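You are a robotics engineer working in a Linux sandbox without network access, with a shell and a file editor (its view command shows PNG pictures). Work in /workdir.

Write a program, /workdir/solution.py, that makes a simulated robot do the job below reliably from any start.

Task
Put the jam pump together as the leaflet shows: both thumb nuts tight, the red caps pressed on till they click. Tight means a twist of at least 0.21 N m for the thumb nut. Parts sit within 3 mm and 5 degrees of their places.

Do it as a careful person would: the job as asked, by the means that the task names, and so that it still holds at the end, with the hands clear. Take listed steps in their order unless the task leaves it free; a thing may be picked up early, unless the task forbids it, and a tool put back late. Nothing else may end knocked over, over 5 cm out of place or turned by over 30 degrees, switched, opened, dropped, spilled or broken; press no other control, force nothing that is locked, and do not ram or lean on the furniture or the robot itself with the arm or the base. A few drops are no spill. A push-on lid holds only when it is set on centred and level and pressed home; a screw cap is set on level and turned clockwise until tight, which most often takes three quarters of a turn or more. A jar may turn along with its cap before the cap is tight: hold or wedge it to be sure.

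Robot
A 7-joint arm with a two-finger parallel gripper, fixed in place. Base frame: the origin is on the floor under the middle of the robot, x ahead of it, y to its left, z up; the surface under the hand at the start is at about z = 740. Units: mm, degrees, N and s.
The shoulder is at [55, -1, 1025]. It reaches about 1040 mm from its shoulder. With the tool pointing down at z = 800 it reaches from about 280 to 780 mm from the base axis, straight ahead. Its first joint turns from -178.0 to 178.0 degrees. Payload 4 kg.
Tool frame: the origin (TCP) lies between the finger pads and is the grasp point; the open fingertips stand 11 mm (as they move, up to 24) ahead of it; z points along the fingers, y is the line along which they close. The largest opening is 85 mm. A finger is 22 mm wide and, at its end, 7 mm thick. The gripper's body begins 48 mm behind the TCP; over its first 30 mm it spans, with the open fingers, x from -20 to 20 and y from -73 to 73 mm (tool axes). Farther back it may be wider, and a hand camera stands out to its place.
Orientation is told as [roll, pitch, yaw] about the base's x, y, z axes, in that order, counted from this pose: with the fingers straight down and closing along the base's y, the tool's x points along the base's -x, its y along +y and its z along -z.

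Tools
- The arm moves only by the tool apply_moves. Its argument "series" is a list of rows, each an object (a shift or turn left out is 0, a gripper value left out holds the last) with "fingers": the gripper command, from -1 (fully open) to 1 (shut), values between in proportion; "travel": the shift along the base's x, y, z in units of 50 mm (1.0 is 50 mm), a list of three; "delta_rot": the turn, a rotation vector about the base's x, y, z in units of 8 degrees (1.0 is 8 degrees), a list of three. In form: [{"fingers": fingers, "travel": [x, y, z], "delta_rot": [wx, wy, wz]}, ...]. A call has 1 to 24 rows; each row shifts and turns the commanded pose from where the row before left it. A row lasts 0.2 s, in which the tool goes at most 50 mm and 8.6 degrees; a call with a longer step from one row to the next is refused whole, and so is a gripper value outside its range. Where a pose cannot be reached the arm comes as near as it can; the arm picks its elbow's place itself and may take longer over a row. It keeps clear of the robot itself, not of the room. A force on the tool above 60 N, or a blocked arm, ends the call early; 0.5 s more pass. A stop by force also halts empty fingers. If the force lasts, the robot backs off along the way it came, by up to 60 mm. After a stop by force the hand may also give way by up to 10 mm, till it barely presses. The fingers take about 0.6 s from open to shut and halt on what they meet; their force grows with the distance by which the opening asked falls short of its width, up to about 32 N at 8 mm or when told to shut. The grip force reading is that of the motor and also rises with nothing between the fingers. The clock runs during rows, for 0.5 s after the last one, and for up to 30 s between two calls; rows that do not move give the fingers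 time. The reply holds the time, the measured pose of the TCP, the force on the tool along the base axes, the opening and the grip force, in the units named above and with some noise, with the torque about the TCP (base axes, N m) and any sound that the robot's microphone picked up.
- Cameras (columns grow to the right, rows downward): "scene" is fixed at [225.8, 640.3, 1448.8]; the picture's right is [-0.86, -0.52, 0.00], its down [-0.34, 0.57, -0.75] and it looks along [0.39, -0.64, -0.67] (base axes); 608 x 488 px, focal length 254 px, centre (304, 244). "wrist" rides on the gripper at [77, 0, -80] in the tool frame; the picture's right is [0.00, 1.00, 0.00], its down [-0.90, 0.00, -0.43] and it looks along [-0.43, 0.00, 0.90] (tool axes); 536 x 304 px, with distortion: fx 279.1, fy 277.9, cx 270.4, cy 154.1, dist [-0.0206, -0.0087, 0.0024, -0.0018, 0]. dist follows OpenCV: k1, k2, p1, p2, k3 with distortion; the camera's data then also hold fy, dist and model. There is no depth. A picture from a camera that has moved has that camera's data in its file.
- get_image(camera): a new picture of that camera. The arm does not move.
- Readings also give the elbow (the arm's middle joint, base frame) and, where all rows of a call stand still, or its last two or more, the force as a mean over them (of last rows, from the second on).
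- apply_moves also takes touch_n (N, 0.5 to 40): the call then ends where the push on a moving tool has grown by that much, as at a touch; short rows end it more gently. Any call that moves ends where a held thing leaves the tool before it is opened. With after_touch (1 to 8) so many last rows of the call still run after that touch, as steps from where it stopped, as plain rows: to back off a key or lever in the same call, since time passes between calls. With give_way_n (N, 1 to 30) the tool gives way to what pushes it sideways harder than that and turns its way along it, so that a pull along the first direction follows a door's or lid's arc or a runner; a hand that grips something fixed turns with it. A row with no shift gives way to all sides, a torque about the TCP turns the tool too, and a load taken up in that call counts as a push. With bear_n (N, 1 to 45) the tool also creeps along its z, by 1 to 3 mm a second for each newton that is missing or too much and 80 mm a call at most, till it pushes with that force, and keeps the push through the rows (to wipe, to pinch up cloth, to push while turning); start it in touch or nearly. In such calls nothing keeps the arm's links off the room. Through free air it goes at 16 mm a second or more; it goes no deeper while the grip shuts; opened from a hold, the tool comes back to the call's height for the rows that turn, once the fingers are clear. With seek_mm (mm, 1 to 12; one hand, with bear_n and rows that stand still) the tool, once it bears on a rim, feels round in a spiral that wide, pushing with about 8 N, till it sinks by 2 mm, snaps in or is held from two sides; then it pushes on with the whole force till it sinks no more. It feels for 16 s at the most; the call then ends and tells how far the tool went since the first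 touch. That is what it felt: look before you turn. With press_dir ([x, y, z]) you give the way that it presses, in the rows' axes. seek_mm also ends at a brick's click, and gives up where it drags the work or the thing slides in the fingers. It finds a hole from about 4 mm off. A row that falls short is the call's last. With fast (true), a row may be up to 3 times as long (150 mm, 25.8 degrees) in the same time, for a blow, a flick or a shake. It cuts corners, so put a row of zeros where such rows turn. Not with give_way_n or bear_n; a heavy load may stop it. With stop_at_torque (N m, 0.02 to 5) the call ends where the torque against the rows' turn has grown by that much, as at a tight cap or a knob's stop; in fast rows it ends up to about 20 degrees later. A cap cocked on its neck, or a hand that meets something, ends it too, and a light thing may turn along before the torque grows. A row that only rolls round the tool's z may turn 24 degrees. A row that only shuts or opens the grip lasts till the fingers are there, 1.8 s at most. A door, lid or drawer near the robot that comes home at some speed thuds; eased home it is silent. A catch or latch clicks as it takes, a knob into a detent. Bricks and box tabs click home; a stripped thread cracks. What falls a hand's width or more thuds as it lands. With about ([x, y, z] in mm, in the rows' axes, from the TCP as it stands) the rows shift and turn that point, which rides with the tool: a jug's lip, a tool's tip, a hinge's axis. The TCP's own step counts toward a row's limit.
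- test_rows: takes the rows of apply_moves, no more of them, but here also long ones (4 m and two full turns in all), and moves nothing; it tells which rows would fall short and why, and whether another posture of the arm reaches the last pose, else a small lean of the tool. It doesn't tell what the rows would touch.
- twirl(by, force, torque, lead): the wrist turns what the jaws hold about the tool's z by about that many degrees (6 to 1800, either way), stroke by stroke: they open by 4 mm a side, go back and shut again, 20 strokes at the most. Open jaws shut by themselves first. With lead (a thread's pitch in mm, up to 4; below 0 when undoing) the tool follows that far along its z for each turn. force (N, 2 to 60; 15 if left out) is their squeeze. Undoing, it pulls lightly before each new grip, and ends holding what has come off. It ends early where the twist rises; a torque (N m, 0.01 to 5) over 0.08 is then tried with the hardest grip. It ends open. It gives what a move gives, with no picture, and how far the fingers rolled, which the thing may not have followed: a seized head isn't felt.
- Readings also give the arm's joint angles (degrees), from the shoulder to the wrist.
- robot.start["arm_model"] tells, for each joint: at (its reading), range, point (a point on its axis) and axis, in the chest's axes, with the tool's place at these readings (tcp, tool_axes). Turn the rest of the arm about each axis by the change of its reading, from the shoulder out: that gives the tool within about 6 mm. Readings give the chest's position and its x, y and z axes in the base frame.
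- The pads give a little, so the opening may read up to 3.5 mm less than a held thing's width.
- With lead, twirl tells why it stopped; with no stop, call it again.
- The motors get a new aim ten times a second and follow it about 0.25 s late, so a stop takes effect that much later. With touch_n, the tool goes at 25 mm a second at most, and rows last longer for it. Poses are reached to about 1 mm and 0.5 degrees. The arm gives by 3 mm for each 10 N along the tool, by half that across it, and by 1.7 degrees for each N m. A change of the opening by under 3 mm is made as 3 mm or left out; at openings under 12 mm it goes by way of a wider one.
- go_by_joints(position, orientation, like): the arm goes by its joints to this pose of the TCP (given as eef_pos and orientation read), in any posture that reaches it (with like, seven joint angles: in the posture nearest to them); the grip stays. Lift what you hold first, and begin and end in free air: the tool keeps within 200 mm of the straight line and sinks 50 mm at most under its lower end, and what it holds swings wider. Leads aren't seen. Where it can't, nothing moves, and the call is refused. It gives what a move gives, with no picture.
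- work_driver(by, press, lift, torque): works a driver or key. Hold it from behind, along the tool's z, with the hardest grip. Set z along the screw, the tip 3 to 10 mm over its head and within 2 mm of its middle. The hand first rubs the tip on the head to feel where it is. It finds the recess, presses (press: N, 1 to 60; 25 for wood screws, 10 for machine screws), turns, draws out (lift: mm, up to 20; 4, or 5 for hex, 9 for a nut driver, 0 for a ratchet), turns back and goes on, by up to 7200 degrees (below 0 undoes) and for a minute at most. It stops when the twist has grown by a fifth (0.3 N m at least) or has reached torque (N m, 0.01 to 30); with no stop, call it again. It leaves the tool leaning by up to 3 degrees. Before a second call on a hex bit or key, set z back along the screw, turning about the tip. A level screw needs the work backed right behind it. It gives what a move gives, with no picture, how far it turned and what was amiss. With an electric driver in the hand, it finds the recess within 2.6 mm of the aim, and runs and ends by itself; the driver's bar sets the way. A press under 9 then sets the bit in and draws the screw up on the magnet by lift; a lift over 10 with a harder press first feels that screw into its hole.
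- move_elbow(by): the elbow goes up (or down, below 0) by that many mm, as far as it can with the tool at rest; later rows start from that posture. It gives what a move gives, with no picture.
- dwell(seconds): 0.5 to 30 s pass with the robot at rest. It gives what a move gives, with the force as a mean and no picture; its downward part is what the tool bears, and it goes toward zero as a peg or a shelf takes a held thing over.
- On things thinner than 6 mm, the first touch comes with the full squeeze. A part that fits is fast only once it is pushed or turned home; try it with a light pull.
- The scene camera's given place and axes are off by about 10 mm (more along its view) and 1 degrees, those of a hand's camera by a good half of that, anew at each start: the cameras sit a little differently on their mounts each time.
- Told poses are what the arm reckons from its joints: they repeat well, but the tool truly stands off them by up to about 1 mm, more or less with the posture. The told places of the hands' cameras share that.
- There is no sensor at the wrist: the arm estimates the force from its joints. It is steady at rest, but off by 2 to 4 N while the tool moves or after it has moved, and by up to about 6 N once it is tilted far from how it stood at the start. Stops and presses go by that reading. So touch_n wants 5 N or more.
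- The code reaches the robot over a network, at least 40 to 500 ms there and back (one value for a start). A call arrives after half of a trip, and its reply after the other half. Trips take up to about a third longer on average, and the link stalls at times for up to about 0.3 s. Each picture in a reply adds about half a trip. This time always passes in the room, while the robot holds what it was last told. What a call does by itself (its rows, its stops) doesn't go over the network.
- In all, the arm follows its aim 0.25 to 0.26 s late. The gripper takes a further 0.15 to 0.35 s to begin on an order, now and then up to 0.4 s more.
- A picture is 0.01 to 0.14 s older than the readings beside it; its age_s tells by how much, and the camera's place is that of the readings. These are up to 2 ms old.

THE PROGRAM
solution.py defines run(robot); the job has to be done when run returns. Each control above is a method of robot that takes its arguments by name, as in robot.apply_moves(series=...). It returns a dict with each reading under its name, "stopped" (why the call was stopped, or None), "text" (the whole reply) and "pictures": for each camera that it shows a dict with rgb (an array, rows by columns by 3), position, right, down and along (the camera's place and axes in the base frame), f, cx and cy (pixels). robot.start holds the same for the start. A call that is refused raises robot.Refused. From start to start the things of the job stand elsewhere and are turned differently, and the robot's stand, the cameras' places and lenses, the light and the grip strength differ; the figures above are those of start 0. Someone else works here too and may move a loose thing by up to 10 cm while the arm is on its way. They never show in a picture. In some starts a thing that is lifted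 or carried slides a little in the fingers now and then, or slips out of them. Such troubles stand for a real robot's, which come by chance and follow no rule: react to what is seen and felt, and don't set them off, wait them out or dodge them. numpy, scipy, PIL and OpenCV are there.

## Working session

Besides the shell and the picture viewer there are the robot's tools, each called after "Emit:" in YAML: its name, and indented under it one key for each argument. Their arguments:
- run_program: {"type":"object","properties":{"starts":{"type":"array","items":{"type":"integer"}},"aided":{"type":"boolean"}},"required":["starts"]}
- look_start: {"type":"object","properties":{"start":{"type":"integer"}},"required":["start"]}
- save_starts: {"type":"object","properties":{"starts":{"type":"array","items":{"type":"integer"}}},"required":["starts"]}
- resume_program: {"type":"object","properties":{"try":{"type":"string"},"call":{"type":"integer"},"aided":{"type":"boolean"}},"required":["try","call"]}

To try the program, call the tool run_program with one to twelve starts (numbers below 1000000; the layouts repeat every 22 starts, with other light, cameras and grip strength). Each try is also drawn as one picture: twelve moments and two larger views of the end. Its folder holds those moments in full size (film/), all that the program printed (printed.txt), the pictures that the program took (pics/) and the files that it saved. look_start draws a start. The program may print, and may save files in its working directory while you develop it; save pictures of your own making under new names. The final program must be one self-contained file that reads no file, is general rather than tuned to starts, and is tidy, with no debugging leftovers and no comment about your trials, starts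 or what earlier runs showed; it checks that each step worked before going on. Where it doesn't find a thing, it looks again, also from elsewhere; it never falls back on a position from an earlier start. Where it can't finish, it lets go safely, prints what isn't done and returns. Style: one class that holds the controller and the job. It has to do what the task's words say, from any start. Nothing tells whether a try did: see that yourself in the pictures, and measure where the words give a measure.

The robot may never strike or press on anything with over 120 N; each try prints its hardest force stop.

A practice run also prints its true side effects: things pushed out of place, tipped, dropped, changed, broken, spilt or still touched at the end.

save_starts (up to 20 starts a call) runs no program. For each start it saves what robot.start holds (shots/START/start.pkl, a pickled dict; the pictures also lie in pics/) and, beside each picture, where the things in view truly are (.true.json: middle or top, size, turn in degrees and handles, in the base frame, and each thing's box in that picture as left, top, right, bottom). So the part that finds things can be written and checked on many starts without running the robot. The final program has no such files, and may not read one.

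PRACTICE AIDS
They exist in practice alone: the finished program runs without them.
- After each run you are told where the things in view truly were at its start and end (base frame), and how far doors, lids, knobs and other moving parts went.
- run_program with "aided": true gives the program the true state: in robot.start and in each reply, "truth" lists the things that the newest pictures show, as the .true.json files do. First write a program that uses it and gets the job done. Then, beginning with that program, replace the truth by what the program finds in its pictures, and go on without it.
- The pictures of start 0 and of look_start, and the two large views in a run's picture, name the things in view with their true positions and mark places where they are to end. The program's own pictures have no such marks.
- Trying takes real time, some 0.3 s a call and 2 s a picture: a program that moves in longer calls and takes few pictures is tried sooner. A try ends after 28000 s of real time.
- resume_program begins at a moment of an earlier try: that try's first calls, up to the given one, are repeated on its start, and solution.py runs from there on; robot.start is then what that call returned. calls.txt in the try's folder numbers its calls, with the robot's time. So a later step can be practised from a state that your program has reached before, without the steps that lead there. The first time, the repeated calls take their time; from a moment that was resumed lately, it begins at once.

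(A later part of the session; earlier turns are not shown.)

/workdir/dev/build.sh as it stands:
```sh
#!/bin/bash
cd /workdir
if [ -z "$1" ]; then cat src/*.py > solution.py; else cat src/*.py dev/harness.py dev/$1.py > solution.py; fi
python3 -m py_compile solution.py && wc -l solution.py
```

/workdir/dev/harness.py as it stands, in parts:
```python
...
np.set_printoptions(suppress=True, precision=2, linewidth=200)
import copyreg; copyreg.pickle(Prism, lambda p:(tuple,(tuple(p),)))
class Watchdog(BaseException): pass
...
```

Emit:
run_program:
  starts: [122,123,124,125,126,127,128,129,130,131,135,142]

```text
start 122: the program ran to its end; ended at 135 s after 56 calls; force stops 0; side effects: none; picture: runs/024_start122/film.png
truly, at the start (base frame, mm): seat plate middle [618.0, 119.0, 759.0], turned -90.0 degrees; clamp plate middle [706.0, 119.0, 759.0], turned -90.0 degrees; yoke bar middle [467.0, -107.0, 752.0], turned -48.0 degrees; check valve middle [586.0, 386.0, 760.0], turned -157.0 degrees; cylinder middle [486.0, 466.0, 775.0], turned -59.0 degrees; piston middle [631.0, 410.0, 802.0], turned -90.0 degrees; check valve middle [691.0, 305.0, 754.0], turned 120.0 degrees; cylinder middle [364.0, 196.0, 775.0], turned 40.0 degrees; piston middle [631.0, 350.0, 802.0], turned -90.0 degrees; check valve middle [543.0, 330.0, 760.0], turned 89.0 degrees; cylinder middle [383.0, 296.0, 775.0], turned -133.0 degrees; piston middle [631.0, 290.0, 802.0], turned -90.0 degrees; rod cap middle [372.0, 62.0, 748.0], turned -37.0 degrees; thumb nut middle [753.0, -121.0, 750.0], turned -34.0 degrees; thumb nut middle [419.0, 16.0, 750.0], turned -172.0 degrees; peg board middle [565.0, 350.0, 752.0], turned -90.0 degrees
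truly, at the end (base frame, mm): seat plate middle [526.0, 101.0, 791.0], turned -90.0 degrees; clamp plate middle [706.0, 119.0, 759.0], turned -90.0 degrees; yoke bar middle [467.0, -107.0, 752.0], turned -48.0 degrees; check valve middle [586.0, 386.0, 760.0], turned -157.0 degrees; cylinder middle [486.0, 466.0, 775.0], turned -59.0 degrees; piston middle [631.0, 410.0, 802.0], turned -90.0 degrees; check valve middle [691.0, 305.0, 754.0], turned 120.0 degrees; cylinder middle [364.0, 196.0, 775.0], turned 40.0 degrees; piston middle [631.0, 350.0, 802.0], turned -90.0 degrees; check valve middle [543.0, 330.0, 760.0], turned 89.0 degrees; cylinder middle [383.0, 296.0, 775.0], turned -133.0 degrees; rod cap middle [372.0, 62.0, 748.0], turned -37.0 degrees; thumb nut middle [419.0, 16.0, 750.0], turned -172.0 degrees; peg board middle [565.0, 350.0, 752.0], turned -90.0 degrees; plate rest middle [662.0, 119.0, 747.0], turned -90.0 degrees; orange plug middle [514.0, 559.0, 747.0], turned 179.0 degrees
^^^^^^^^^^^^^^^^^^^^^^^^^^^^^^^^^^^^^^^^^^^^^^^^^
_pickle.PicklingError: Can't pickle <class '<run_path>.Step'>: import of module '<run_path>' failed

real 339 cpu 50 pics 18 {'go_by_joints': 8, 'apply_moves': 94, 'get_image': 20} 18:02:41

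start 123: the program ran to its end; ended at 138 s after 56 calls; force stops 0; side effects: none; picture: runs/024_start123/film.png
truly, at the start (base frame, mm): seat plate middle [626.0, 150.0, 759.0], turned -90.0 degrees; clamp plate middle [714.0, 150.0, 759.0], turned -90.0 degrees; yoke bar middle [751.0, -160.0, 749.0], turned -20.0 degrees; check valve middle [516.0, 533.0, 754.0], turned 82.0 degrees; cylinder middle [412.0, 468.0, 781.0], turned 126.0 degrees; piston middle [549.0, 469.0, 802.0], turned -89.0 degrees; check valve middle [699.0, 346.0, 754.0], turned 27.0 degrees; cylinder middle [348.0, 115.0, 775.0], turned 165.0 degrees; piston middle [550.0, 409.0, 802.0], turned -89.0 degrees; check valve middle [571.0, 259.0, 754.0], turned -25.0 degrees; cylinder middle [422.0, 205.0, 775.0], turned -16.0 degrees; piston middle [551.0, 349.0, 802.0], turned -89.0 degrees; rod cap middle [674.0, -37.0, 754.0], turned 137.0 degrees; rod cap middle [394.0, -105.0, 748.0], turned 104.0 degrees; rod cap middle [543.0, -227.0, 748.0], turned 167.0 degrees; thumb nut middle [410.0, 60.0, 750.0], turned -157.0 degrees
truly, at the end (base frame, mm): seat plate middle [526.0, 150.0, 791.0], turned -90.0 degrees; clamp plate middle [714.0, 150.0, 759.0], turned -90.0 degrees; yoke bar middle [751.0, -160.0, 749.0], turned -20.0 degrees; check valve middle [516.0, 533.0, 754.0], turned 82.0 degrees; cylinder middle [412.0, 468.0, 781.0], turned 126.0 degrees; piston middle [549.0, 469.0, 802.0], turned -89.0 degrees; check valve middle [699.0, 346.0, 754.0], turned 27.0 degrees; cylinder middle [348.0, 115.0, 775.0], turned 165.0 degrees; piston middle [550.0, 409.0, 802.0], turned -89.0 degrees; check valve middle [571.0, 259.0, 754.0], turned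 -25.0 degrees; cylinder middle [422.0, 205.0, 775.0], turned -16.0 degrees; piston middle [551.0, 349.0, 802.0], turned -89.0 degrees; rod cap middle [394.0, -105.0, 748.0], turned 104.0 degrees; rod cap middle [543.0, -227.0, 748.0], turned 167.0 degrees; thumb nut middle [410.0, 60.0, 750.0], turned -157.0 degrees; thumb nut middle [314.0, 8.0, 750.0], turned -137.0 degrees
^^^^^^^^^^^^^^^^^^^^^^^^^^^^^^^^^^^^^^^^^^^^^^^^^
_pickle.PicklingError: Can't pickle <class '<run_path>.Step'>: import of module '<run_path>' failed

real 353 cpu 50 pics 18 {'go_by_joints': 8, 'apply_moves': 93, 'get_image': 20} 18:03:02

start 124: the program ran to its end; ended at 128 s after 53 calls; force stops 0; side effects: none; picture: runs/024_start124/film.png
truly, at the start (base frame, mm): seat plate middle [120.0, -632.0, 759.0], turned 177.0 degrees; clamp plate middle [116.0, -720.0, 759.0], turned 177.0 degrees; yoke bar middle [-243.0, -516.0, 746.0], turned -126.0 degrees; check valve middle [366.0, -402.0, 754.0], turned 138.0 degrees; cylinder middle [423.0, -539.0, 781.0], turned 96.0 degrees; piston middle [460.0, -631.0, 802.0], turned -180.0 degrees; check valve middle [506.0, -370.0, 754.0], turned 106.0 degrees; cylinder middle [297.0, -726.0, 775.0], turned 87.0 degrees; piston middle [400.0, -631.0, 802.0], turned -180.0 degrees; check valve middle [534.0, -571.0, 754.0], turned 77.0 degrees; cylinder middle [422.0, -706.0, 775.0], turned -173.0 degrees; piston middle [340.0, -631.0, 802.0], turned -180.0 degrees; rod cap middle [213.0, -444.0, 748.0], turned -52.0 degrees; rod cap middle [-26.0, -492.0, 754.0], turned 50.0 degrees; rod cap middle [-196.0, -680.0, 748.0], turned -161.0 degrees; thumb nut middle [112.0, -328.0, 750.0], turned 29.0 degrees
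truly, at the end (base frame, mm): seat plate middle [150.0, -525.0, 791.0], turned -180.0 degrees; clamp plate middle [116.0, -720.0, 759.0], turned 177.0 degrees; yoke bar middle [-243.0, -516.0, 746.0], turned -126.0 degrees; check valve middle [366.0, -402.0, 754.0], turned 138.0 degrees; cylinder middle [423.0, -539.0, 781.0], turned 96.0 degrees; piston middle [460.0, -631.0, 802.0], turned -180.0 degrees; check valve middle [506.0, -370.0, 754.0], turned 106.0 degrees; cylinder middle [297.0, -726.0, 775.0], turned 87.0 degrees; piston middle [400.0, -631.0, 802.0], turned -180.0 degrees; check valve middle [534.0, -571.0, 754.0], turned 77.0 degrees; cylinder middle [422.0, -706.0, 775.0], turned -173.0 degrees; piston middle [340.0, -631.0, 802.0], turned -180.0 degrees; rod cap middle [213.0, -444.0, 748.0], turned -52.0 degrees; rod cap middle [-26.0, -492.0, 754.0], turned 50.0 degrees; rod cap middle [-196.0, -680.0, 748.0], turned -161.0 degrees; thumb nut middle [112.0, -328.0, 750.0], turned 29.0 degrees
^^^^^^^^^^^^^^^^^^^^^^^^^^^^^^^^^^^^^^^^^^^^^^^^^
_pickle.PicklingError: Can't pickle <class '<run_path>.Step'>: import of module '<run_path>' failed

real 354 cpu 52 pics 18 {'go_by_joints': 5, 'apply_moves': 92, 'get_image': 20} 18:02:42

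start 125: the program ran to its end; ended at 154 s after 59 calls; force stops 0; side effects: none; picture: runs/024_start125/film.png
truly, at the start (base frame, mm): seat plate middle [441.0, -513.0, 759.0], turned -139.0 degrees; clamp plate middle [499.0, -579.0, 759.0], turned -139.0 degrees; yoke bar middle [322.0, -732.0, 751.0], turned -169.0 degrees; check valve middle [720.0, -242.0, 754.0], turned 108.0 degrees; cylinder middle [654.0, -200.0, 757.0], turned 136.0 degrees; piston middle [666.0, -312.0, 802.0], turned -134.0 degrees; check valve middle [292.0, -226.0, 754.0], turned -164.0 degrees; cylinder middle [535.0, -352.0, 781.0], turned 45.0 degrees; piston middle [624.0, -355.0, 802.0], turned -134.0 degrees; check valve middle [690.0, -414.0, 754.0], turned -134.0 degrees; cylinder middle [599.0, -127.0, 775.0], turned 91.0 degrees; piston middle [582.0, -398.0, 802.0], turned -134.0 degrees; rod cap middle [346.0, -631.0, 748.0], turned -75.0 degrees; rod cap middle [314.0, -321.0, 748.0], turned -168.0 degrees; thumb nut middle [305.0, -405.0, 750.0], turned -39.0 degrees; thumb nut middle [147.0, -473.0, 750.0], turned -8.0 degrees
truly, at the end (base frame, mm): seat plate middle [372.0, -441.0, 791.0], turned -135.0 degrees; clamp plate middle [499.0, -579.0, 759.0], turned -139.0 degrees; check valve middle [720.0, -242.0, 754.0], turned 108.0 degrees; cylinder middle [654.0, -200.0, 757.0], turned 136.0 degrees; piston middle [666.0, -312.0, 802.0], turned -134.0 degrees; check valve middle [292.0, -226.0, 754.0], turned -164.0 degrees; cylinder middle [535.0, -352.0, 781.0], turned 45.0 degrees; piston middle [624.0, -355.0, 802.0], turned -134.0 degrees; check valve middle [690.0, -414.0, 754.0], turned -134.0 degrees; cylinder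 middle [599.0, -127.0, 775.0], turned 91.0 degrees; piston middle [582.0, -398.0, 802.0], turned -134.0 degrees; rod cap middle [314.0, -321.0, 748.0], turned -168.0 degrees; thumb nut middle [147.0, -473.0, 750.0], turned -8.0 degrees; peg board middle [576.0, -309.0, 752.0], turned -134.0 degrees; plate rest middle [470.0, -546.0, 747.0], turned -139.0 degrees; orange plug middle [688.0, -109.0, 747.0], turned 134.0 degrees
^^^^^^^^^^^^^^^^^^^^^^^^^^^^^^^^^^^^^^^^^^^^^^^^^
_pickle.PicklingError: Can't pickle <class '<run_path>.Step'>: import of module '<run_path>' failed

real 389 cpu 64 pics 18 {'go_by_joints': 7, 'apply_moves': 93, 'get_image': 21} 18:03:29

start 126: the program ran to its end; ended at 132 s after 53 calls; force stops 0; side effects: none; picture: runs/024_start126/film.png
truly, at the start (base frame, mm): seat plate middle [622.0, 53.0, 759.0], turned -92.0 degrees; clamp plate middle [710.0, 51.0, 759.0], turned -92.0 degrees; yoke bar middle [734.0, -164.0, 746.0], turned -95.0 degrees; check valve middle [717.0, 360.0, 754.0], turned -61.0 degrees; cylinder middle [369.0, 18.0, 775.0], turned 3.0 degrees; piston middle [612.0, 363.0, 802.0], turned -89.0 degrees; check valve middle [678.0, 262.0, 754.0], turned 106.0 degrees; cylinder middle [554.0, 438.0, 775.0], turned -83.0 degrees; piston middle [613.0, 303.0, 802.0], turned -89.0 degrees; check valve middle [416.0, 81.0, 754.0], turned 71.0 degrees; cylinder middle [404.0, 415.0, 775.0], turned 48.0 degrees; piston middle [614.0, 243.0, 802.0], turned -89.0 degrees; rod cap middle [415.0, -108.0, 748.0], turned -174.0 degrees; rod cap middle [517.0, -172.0, 754.0], turned 148.0 degrees; rod cap middle [587.0, -349.0, 748.0], turned 25.0 degrees; thumb nut middle [399.0, -62.0, 750.0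], turned 27.0 degrees
truly, at the end (base frame, mm): seat plate middle [525.0, 50.0, 791.0], turned -90.0 degrees; clamp plate middle [710.0, 51.0, 759.0], turned -92.0 degrees; yoke bar middle [734.0, -164.0, 746.0], turned -95.0 degrees; check valve middle [717.0, 360.0, 754.0], turned -61.0 degrees; cylinder middle [369.0, 18.0, 775.0], turned 3.0 degrees; piston middle [612.0, 363.0, 802.0], turned -89.0 degrees; check valve middle [678.0, 262.0, 754.0], turned 106.0 degrees; cylinder middle [554.0, 438.0, 775.0], turned -83.0 degrees; piston middle [613.0, 303.0, 802.0], turned -89.0 degrees; check valve middle [416.0, 81.0, 754.0], turned 71.0 degrees; cylinder middle [404.0, 415.0, 775.0], turned 48.0 degrees; piston middle [614.0, 243.0, 802.0], turned -89.0 degrees; thumb nut middle [512.0, -344.0, 750.0], turned -108.0 degrees; peg board middle [547.0, 302.0, 752.0], turned -89.0 degrees; plate rest middle [666.0, 52.0, 747.0], turned -92.0 degrees; parts board middle [565.0, -200.0, 743.0], turned -90.0 degrees
^^^^^^^^^^^^^^^^^^^^^^^^^^^^^^^^^^^^^^^^^^^^^^^^^
_pickle.PicklingError: Can't pickle <class '<run_path>.Step'>: import of module '<run_path>' failed

real 349 cpu 51 pics 18 {'go_by_joints': 5, 'apply_moves': 87, 'get_image': 21} 18:03:04

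start 127: the program ran to its end; ended at 140 s after 57 calls; force stops 0; side effects: none; picture: runs/024_start127/film.png
truly, at the start (base frame, mm): seat plate middle [690.0, -115.0, 759.0], turned -92.0 degrees; clamp plate middle [770.0, -108.0, 759.0], turned -86.0 degrees; yoke bar middle [612.0, -414.0, 751.0], turned -88.0 degrees; check valve middle [669.0, 277.0, 754.0], turned 24.0 degrees; cylinder middle [481.0, 132.0, 775.0], turned -127.0 degrees; piston middle [681.0, 210.0, 802.0], turned -90.0 degrees; check valve middle [542.0, 286.0, 754.0], turned -103.0 degrees; cylinder middle [650.0, 15.0, 757.0], turned -2.0 degrees; piston middle [681.0, 150.0, 802.0], turned -90.0 degrees; check valve middle [845.0, 203.0, 754.0], turned 44.0 degrees; cylinder middle [407.0, 10.0, 775.0], turned 136.0 degrees; piston middle [681.0, 90.0, 802.0], turned -90.0 degrees; rod cap middle [468.0, -117.0, 748.0], turned 130.0 degrees; rod cap middle [484.0, -205.0, 748.0], turned -163.0 degrees; rod cap middle [788.0, -393.0, 748.0], turned -42.0 degrees; thumb nut middle [683.0, -265.0, 750.0], turned 118.0 degrees
truly, at the end (base frame, mm): seat plate middle [575.0, -100.0, 791.0], turned -90.0 degrees; clamp plate middle [770.0, -108.0, 759.0], turned -86.0 degrees; yoke bar middle [612.0, -414.0, 751.0], turned -88.0 degrees; check valve middle [669.0, 277.0, 754.0], turned 24.0 degrees; piston middle [681.0, 210.0, 802.0], turned -90.0 degrees; check valve middle [542.0, 286.0, 754.0], turned -103.0 degrees; cylinder middle [650.0, 15.0, 757.0], turned -2.0 degrees; piston middle [681.0, 150.0, 802.0], turned -90.0 degrees; check valve middle [845.0, 203.0, 754.0], turned 44.0 degrees; cylinder middle [407.0, 10.0, 775.0], turned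 136.0 degrees; piston middle [681.0, 90.0, 802.0], turned -90.0 degrees; rod cap middle [484.0, -205.0, 748.0], turned -163.0 degrees; thumb nut middle [683.0, -265.0, 750.0], turned 118.0 degrees; thumb nut middle [615.0, -260.0, 750.0], turned -167.0 degrees; orange plug middle [564.0, 359.0, 747.0], turned 179.0 degrees; blue plug middle [526.0, 399.0, 747.0], turned 1.0 degrees
^^^^^^^^^^^^^^^^^^^^^^^^^^^^^^^^^^^^^^^^^^^^^^^^^
_pickle.PicklingError: Can't pickle <class '<run_path>.Step'>: import of module '<run_path>' failed

real 398 cpu 68 pics 18 {'go_by_joints': 8, 'apply_moves': 93, 'get_image': 19} 18:03:29

start 128: the program ran to its end; ended at 155 s after 64 calls; force stops 0; side effects: none; picture: runs/024_start128/film.png
truly, at the start (base frame, mm): seat plate middle [626.0, 0.0, 759.0], turned -90.0 degrees; clamp plate middle [714.0, 0.0, 759.0], turned -90.0 degrees; yoke bar middle [686.0, -204.0, 752.0], turned 137.0 degrees; check valve middle [526.0, 398.0, 754.0], turned -119.0 degrees; cylinder middle [589.0, 171.0, 764.0], turned -17.0 degrees; piston middle [631.0, 310.0, 802.0], turned -90.0 degrees; check valve middle [578.0, 374.0, 754.0], turned -107.0 degrees; cylinder middle [387.0, 268.0, 775.0], turned 141.0 degrees; piston middle [631.0, 250.0, 802.0], turned -90.0 degrees; check valve middle [714.0, 315.0, 754.0], turned -13.0 degrees; cylinder middle [426.0, 123.0, 757.0], turned 86.0 degrees; piston middle [633.0, 191.0, 802.0], turned -87.0 degrees; rod cap middle [463.0, -314.0, 748.0], turned 158.0 degrees; rod cap middle [375.0, -51.0, 748.0], turned 43.0 degrees; rod cap middle [616.0, -391.0, 748.0], turned -175.0 degrees; thumb nut middle [493.0, -201.0, 753.0], turned 31.0 degrees
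truly, at the end (base frame, mm): seat plate middle [526.0, 0.0, 791.0], turned -90.0 degrees; clamp plate middle [714.0, 0.0, 759.0], turned -90.0 degrees; yoke bar middle [686.0, -204.0, 752.0], turned 137.0 degrees; check valve middle [526.0, 398.0, 754.0], turned -119.0 degrees; cylinder middle [589.0, 171.0, 764.0], turned -17.0 degrees; piston middle [631.0, 310.0, 802.0], turned -90.0 degrees; check valve middle [578.0, 374.0, 754.0], turned -107.0 degrees; cylinder middle [387.0, 268.0, 775.0], turned 141.0 degrees; piston middle [631.0, 250.0, 802.0], turned -90.0 degrees; check valve middle [714.0, 315.0, 754.0], turned -13.0 degrees; cylinder middle [426.0, 123.0, 757.0], turned 86.0 degrees; piston middle [633.0, 191.0, 802.0], turned -87.0 degrees; rod cap middle [375.0, -51.0, 748.0], turned 43.0 degrees; thumb nut middle [493.0, -201.0, 753.0], turned 31.0 degrees; thumb nut middle [703.0, -352.0, 750.0], turned -137.0 degrees; peg board middle [565.0, 250.0, 752.0], turned -90.0 degrees
^^^^^^^^^^^^^^^^^^^^^^^^^^^^^^^^^^^^^^^^^^^^^^^^^
_pickle.PicklingError: Can't pickle <class '<run_path>.Step'>: import of module '<run_path>' failed

real 417 cpu 73 pics 20 {'go_by_joints': 8, 'apply_moves': 101, 'get_image': 20} 18:03:25

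start 129: the program ran to its end; ended at 167 s after 61 calls; force stops 0; side effects: none; picture: runs/024_start129/film.png
truly, at the start (base frame, mm): seat plate middle [407.0, -549.0, 759.0], turned -135.0 degrees; clamp plate middle [469.0, -611.0, 759.0], turned -135.0 degrees; yoke bar middle [99.0, -830.0, 746.0], turned 166.0 degrees; check valve middle [284.0, -303.0, 754.0], turned -14.0 degrees; cylinder middle [588.0, -457.0, 775.0], turned 80.0 degrees; piston middle [622.0, -320.0, 802.0], turned -149.0 degrees; check valve middle [542.0, -238.0, 760.0], turned 44.0 degrees; cylinder middle [631.0, -187.0, 757.0], turned 121.0 degrees; piston middle [570.0, -351.0, 802.0], turned -149.0 degrees; check valve middle [635.0, -408.0, 754.0], turned -119.0 degrees; cylinder middle [715.0, -442.0, 775.0], turned -49.0 degrees; piston middle [519.0, -382.0, 802.0], turned -149.0 degrees; rod cap middle [296.0, -599.0, 749.0], turned 45.0 degrees; rod cap middle [255.0, -487.0, 751.0], turned 87.0 degrees; rod cap middle [67.0, -666.0, 751.0], turned 170.0 degrees; thumb nut middle [88.0, -502.0, 750.0], turned -37.0 degrees
truly, at the end (base frame, mm): seat plate middle [336.0, -478.0, 791.0], turned -135.0 degrees; clamp plate middle [469.0, -611.0, 759.0], turned -135.0 degrees; yoke bar middle [99.0, -830.0, 746.0], turned 166.0 degrees; check valve middle [284.0, -303.0, 754.0], turned -14.0 degrees; cylinder middle [588.0, -457.0, 775.0], turned 80.0 degrees; piston middle [622.0, -320.0, 802.0], turned -149.0 degrees; check valve middle [542.0, -238.0, 760.0], turned 44.0 degrees; cylinder middle [631.0, -187.0, 757.0], turned 121.0 degrees; piston middle [570.0, -351.0, 802.0], turned -149.0 degrees; check valve middle [635.0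, -408.0, 754.0], turned -119.0 degrees; cylinder middle [715.0, -442.0, 775.0], turned -49.0 degrees; piston middle [519.0, -382.0, 802.0], turned -149.0 degrees; rod cap middle [296.0, -599.0, 749.0], turned 45.0 degrees; rod cap middle [255.0, -487.0, 751.0], turned 87.0 degrees; rod cap middle [67.0, -666.0, 751.0], turned 170.0 degrees; thumb nut middle [88.0, -502.0, 750.0], turned -37.0 degrees
^^^^^^^^^^^^^^^^^^^^^^^^^^^^^^^^^^^^^^^^^^^^^^^^^
_pickle.PicklingError: Can't pickle <class '<run_path>.Step'>: import of module '<run_path>' failed

real 407 cpu 77 pics 20 {'go_by_joints': 4, 'apply_moves': 111, 'get_image': 21} 18:03:30

start 130: the program ran to its end; ended at 206 s after 78 calls; force stops 0; side effects: none; picture: runs/024_start130/film.png
truly, at the start (base frame, mm): seat plate middle [549.0, -407.0, 759.0], turned -135.0 degrees; clamp plate middle [611.0, -470.0, 759.0], turned -135.0 degrees; yoke bar middle [193.0, -613.0, 746.0], turned 102.0 degrees; check valve middle [635.0, -14.0, 754.0], turned 33.0 degrees; cylinder middle [498.0, -75.0, 775.0], turned -147.0 degrees; piston middle [771.0, -192.0, 802.0], turned -135.0 degrees; check valve middle [561.0, -165.0, 751.0], turned -123.0 degrees; cylinder middle [780.0, -85.0, 775.0], turned -110.0 degrees; piston middle [729.0, -234.0, 802.0], turned -135.0 degrees; check valve middle [738.0, -382.0, 754.0], turned -21.0 degrees; cylinder middle [773.0, -330.0, 775.0], turned 164.0 degrees; piston middle [687.0, -277.0, 802.0], turned -135.0 degrees; rod cap middle [458.0, -219.0, 748.0], turned 171.0 degrees; rod cap middle [428.0, -578.0, 754.0], turned -6.0 degrees; rod cap middle [308.0, -365.0, 748.0], turned 44.0 degrees; thumb nut middle [264.0, -332.0, 750.0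], turned 8.0 degrees
truly, at the end (base frame, mm): seat plate middle [478.0, -336.0, 791.0], turned -135.0 degrees; clamp plate middle [611.0, -470.0, 759.0], turned -135.0 degrees; yoke bar middle [193.0, -613.0, 746.0], turned 102.0 degrees; check valve middle [635.0, -14.0, 754.0], turned 33.0 degrees; cylinder middle [498.0, -75.0, 775.0], turned -147.0 degrees; piston middle [771.0, -192.0, 802.0], turned -135.0 degrees; check valve middle [561.0, -165.0, 751.0], turned -123.0 degrees; cylinder middle [780.0, -85.0, 775.0], turned -110.0 degrees; piston middle [729.0, -234.0, 802.0], turned -135.0 degrees; cylinder middle [773.0, -330.0, 775.0], turned 164.0 degrees; piston middle [687.0, -277.0, 802.0], turned -135.0 degrees; rod cap middle [458.0, -219.0, 748.0], turned 171.0 degrees; thumb nut middle [264.0, -332.0, 750.0], turned 8.0 degrees; thumb nut middle [191.0, -368.0, 750.0], turned 8.0 degrees; peg board middle [682.0, -188.0, 752.0], turned -135.0 degrees; orange plug middle [794.0, -3.0, 747.0], turned 134.0 degrees
While trying to fit a seat plate: the part slipped out of the fingers.
^^^^^^^^^^^^^^^^^^^^^^^^^^^^^^^^^^^^^^^^^^^^^^^^^
_pickle.PicklingError: Can't pickle <class '<run_path>.Step'>: import of module '<run_path>' failed

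real 446 cpu 73 pics 27 {'go_by_joints': 8, 'apply_moves': 138, 'get_image': 33} 18:02:41

start 131: the program ran to its end; ended at 142 s after 57 calls; force stops 0; side effects: none; picture: runs/024_start131/film.png
truly, at the start (base frame, mm): seat plate middle [681.0, 11.0, 759.0], turned -93.0 degrees; clamp plate middle [769.0, 7.0, 759.0], turned -93.0 degrees; yoke bar middle [758.0, -290.0, 750.0], turned -145.0 degrees; check valve middle [634.0, 135.0, 751.0], turned 93.0 degrees; cylinder middle [352.0, 194.0, 775.0], turned -137.0 degrees; piston middle [681.0, 310.0, 802.0], turned -90.0 degrees; check valve middle [753.0, 172.0, 754.0], turned -102.0 degrees; cylinder middle [799.0, 370.0, 775.0], turned 24.0 degrees; piston middle [681.0, 250.0, 802.0], turned -90.0 degrees; check valve middle [773.0, 296.0, 754.0], turned 57.0 degrees; cylinder middle [578.0, 185.0, 781.0], turned -123.0 degrees; piston middle [681.0, 190.0, 802.0], turned -90.0 degrees; rod cap middle [672.0, -215.0, 754.0], turned 111.0 degrees; rod cap middle [451.0, -384.0, 748.0], turned -137.0 degrees; rod cap middle [493.0, -359.0, 748.0], turned -163.0 degrees; thumb nut middle [443.0, -254.0, 750.0], turned 34.0 degrees
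truly, at the end (base frame, mm): seat plate middle [575.0, 0.0, 791.0], turned -90.0 degrees; clamp plate middle [769.0, 7.0, 759.0], turned -93.0 degrees; yoke bar middle [758.0, -290.0, 750.0], turned -145.0 degrees; check valve middle [634.0, 135.0, 751.0], turned 93.0 degrees; cylinder middle [352.0, 194.0, 775.0], turned -137.0 degrees; piston middle [681.0, 310.0, 802.0], turned -90.0 degrees; check valve middle [753.0, 172.0, 754.0], turned -102.0 degrees; cylinder middle [799.0, 370.0, 775.0], turned 24.0 degrees; piston middle [681.0, 250.0, 802.0], turned -90.0 degrees; check valve middle [773.0, 296.0, 754.0], turned 57.0 degrees; cylinder middle [578.0, 185.0, 781.0], turned -123.0 degrees; piston middle [681.0, 190.0, 802.0], turned -90.0 degrees; rod cap middle [451.0, -384.0, 748.0], turned -137.0 degrees; thumb nut middle [443.0, -254.0, 750.0], turned 34.0 degrees; thumb nut middle [717.0, -376.0, 750.0], turned -86.0 degrees; peg board middle [615.0, 250.0, 752.0], turned -90.0 degrees
^^^^^^^^^^^^^^^^^^^^^^^^^^^^^^^^^^^^^^^^^^^^^^^^^
_pickle.PicklingError: Can't pickle <class '<run_path>.Step'>: import of module '<run_path>' failed

real 377 cpu 56 pics 20 {'go_by_joints': 5, 'apply_moves': 94, 'get_image': 21} 18:03:04

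start 135: the program ran to its end; ended at 179 s after 62 calls; force stops 0; side effects: none; picture: runs/024_start135/film.png
truly, at the start (base frame, mm): seat plate middle [438.0, -515.0, 759.0], turned -134.0 degrees; clamp plate middle [502.0, -575.0, 759.0], turned -134.0 degrees; yoke bar middle [-8.0, -611.0, 746.0], turned 127.0 degrees; check valve middle [622.0, -152.0, 754.0], turned 124.0 degrees; cylinder middle [678.0, -415.0, 775.0], turned -75.0 degrees; piston middle [665.0, -298.0, 802.0], turned -135.0 degrees; check valve middle [278.0, -451.0, 751.0], turned 114.0 degrees; cylinder middle [382.0, -302.0, 758.0], turned -126.0 degrees; piston middle [623.0, -340.0, 802.0], turned -135.0 degrees; check valve middle [702.0, -266.0, 754.0], turned 126.0 degrees; cylinder middle [540.0, -289.0, 781.0], turned 62.0 degrees; piston middle [580.0, -383.0, 802.0], turned -135.0 degrees; rod cap middle [420.0, -253.0, 748.0], turned -150.0 degrees; rod cap middle [326.0, -773.0, 748.0], turned -91.0 degrees; rod cap middle [86.0, -371.0, 748.0], turned 42.0 degrees; thumb nut middle [162.0, -614.0, 756.0], turned 135.0 degrees
truly, at the end (base frame, mm): seat plate middle [371.0, -443.0, 791.0], turned -135.0 degrees; clamp plate middle [502.0, -575.0, 759.0], turned -134.0 degrees; yoke bar middle [-8.0, -611.0, 746.0], turned 127.0 degrees; check valve middle [622.0, -152.0, 754.0], turned 124.0 degrees; cylinder middle [678.0, -415.0, 775.0], turned -75.0 degrees; piston middle [665.0, -298.0, 802.0], turned -135.0 degrees; check valve middle [278.0, -451.0, 751.0], turned 114.0 degrees; cylinder middle [382.0, -302.0, 758.0], turned -126.0 degrees; piston middle [623.0, -340.0, 802.0], turned -135.0 degrees; check valve middle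 [702.0, -266.0, 754.0], turned 126.0 degrees; cylinder middle [540.0, -289.0, 781.0], turned 62.0 degrees; piston middle [580.0, -383.0, 802.0], turned -135.0 degrees; rod cap middle [420.0, -253.0, 748.0], turned -150.0 degrees; rod cap middle [326.0, -773.0, 748.0], turned -91.0 degrees; rod cap middle [86.0, -371.0, 748.0], turned 42.0 degrees; thumb nut middle [162.0, -614.0, 756.0], turned 135.0 degrees
^^^^^^^^^^^^^^^^^^^^^^^^^^^^^^^^^^^^^^^^^^^^^^^^^
_pickle.PicklingError: Can't pickle <class '<run_path>.Step'>: import of module '<run_path>' failed

real 415 cpu 69 pics 20 {'go_by_joints': 7, 'apply_moves': 106, 'get_image': 24} 18:03:04

start 142: the program ran to its end; ended at 142 s after 56 calls; force stops 0; side effects: none; picture: runs/024_start142/film.png
truly, at the start (base frame, mm): seat plate middle [398.0, -565.0, 759.0], turned -139.0 degrees; clamp plate middle [455.0, -631.0, 759.0], turned -139.0 degrees; yoke bar middle [-10.0, -717.0, 746.0], turned -108.0 degrees; check valve middle [712.0, -444.0, 754.0], turned -127.0 degrees; cylinder middle [398.0, -185.0, 775.0], turned 127.0 degrees; piston middle [630.0, -333.0, 802.0], turned -135.0 degrees; check valve middle [469.0, -94.0, 754.0], turned -19.0 degrees; cylinder middle [430.0, -382.0, 781.0], turned 131.0 degrees; piston middle [588.0, -375.0, 802.0], turned -135.0 degrees; check valve middle [559.0, -482.0, 754.0], turned -50.0 degrees; cylinder middle [361.0, -333.0, 775.0], turned -59.0 degrees; piston middle [545.0, -418.0, 802.0], turned -135.0 degrees; rod cap middle [318.0, -830.0, 748.0], turned -170.0 degrees; thumb nut middle [141.0, -590.0, 756.0], turned 82.0 degrees; thumb nut middle [271.0, -712.0, 756.0], turned -57.0 degrees; orange plug middle [653.0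, -145.0, 747.0], turned 134.0 degrees
truly, at the end (base frame, mm): seat plate middle [336.0, -477.0, 791.0], turned -135.0 degrees; clamp plate middle [455.0, -631.0, 759.0], turned -139.0 degrees; yoke bar middle [-10.0, -717.0, 746.0], turned -108.0 degrees; check valve middle [712.0, -444.0, 754.0], turned -127.0 degrees; cylinder middle [398.0, -185.0, 775.0], turned 127.0 degrees; piston middle [630.0, -333.0, 802.0], turned -135.0 degrees; cylinder middle [430.0, -382.0, 781.0], turned 131.0 degrees; piston middle [588.0, -375.0, 802.0], turned -135.0 degrees; check valve middle [559.0, -482.0, 754.0], turned -50.0 degrees; cylinder middle [361.0, -333.0, 775.0], turned -59.0 degrees; piston middle [545.0, -418.0, 802.0], turned -135.0 degrees; rod cap middle [318.0, -830.0, 748.0], turned -170.0 degrees; thumb nut middle [141.0, -590.0, 756.0], turned 82.0 degrees; thumb nut middle [271.0, -712.0, 756.0], turned -57.0 degrees; peg board middle [541.0, -329.0, 752.0], turned -135.0 degrees; plate rest middle [427.0, -598.0, 747.0], turned -139.0 degrees
^^^^^^^^^^^^^^^^^^^^^^^^^^^^^^^^^^^^^^^^^^^^^^^^^
_pickle.PicklingError: Can't pickle <class '<run_path>.Step'>: import of module '<run_path>' failed

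real 363 cpu 51 pics 18 {'go_by_joints': 8, 'apply_moves': 103, 'get_image': 21} 18:02:40
```

```bash
cd /workdir && sed -i 's/^import copyreg; copyreg.pickle(Prism, lambda p:(tuple,(tuple(p),)))/import copyreg; [copyreg.pickle(c, lambda p:(tuple,(tuple(p),))) for c in (Prism,Step)]/' dev/harness.py && dev/build.sh j_full && python3 -c "
import runpy,pickle
g=runpy.run_path('solution.py'); t=g['new_thing']('piston',None); t.fitted=g['TASKS'][3]; print(pickle.loads(pickle.dumps(t)).fitted)"; rm -rf runs/024_*/p*.pkl; df -h /workdir | tail -1
```

```text
1902 solution.py
(('check valve', (-50, 0, 50), 30, 16, (7, 9, 10.5), 4, 'body', ()), 50)
/dev/vda        252G  9.5G   72G  12% /
```

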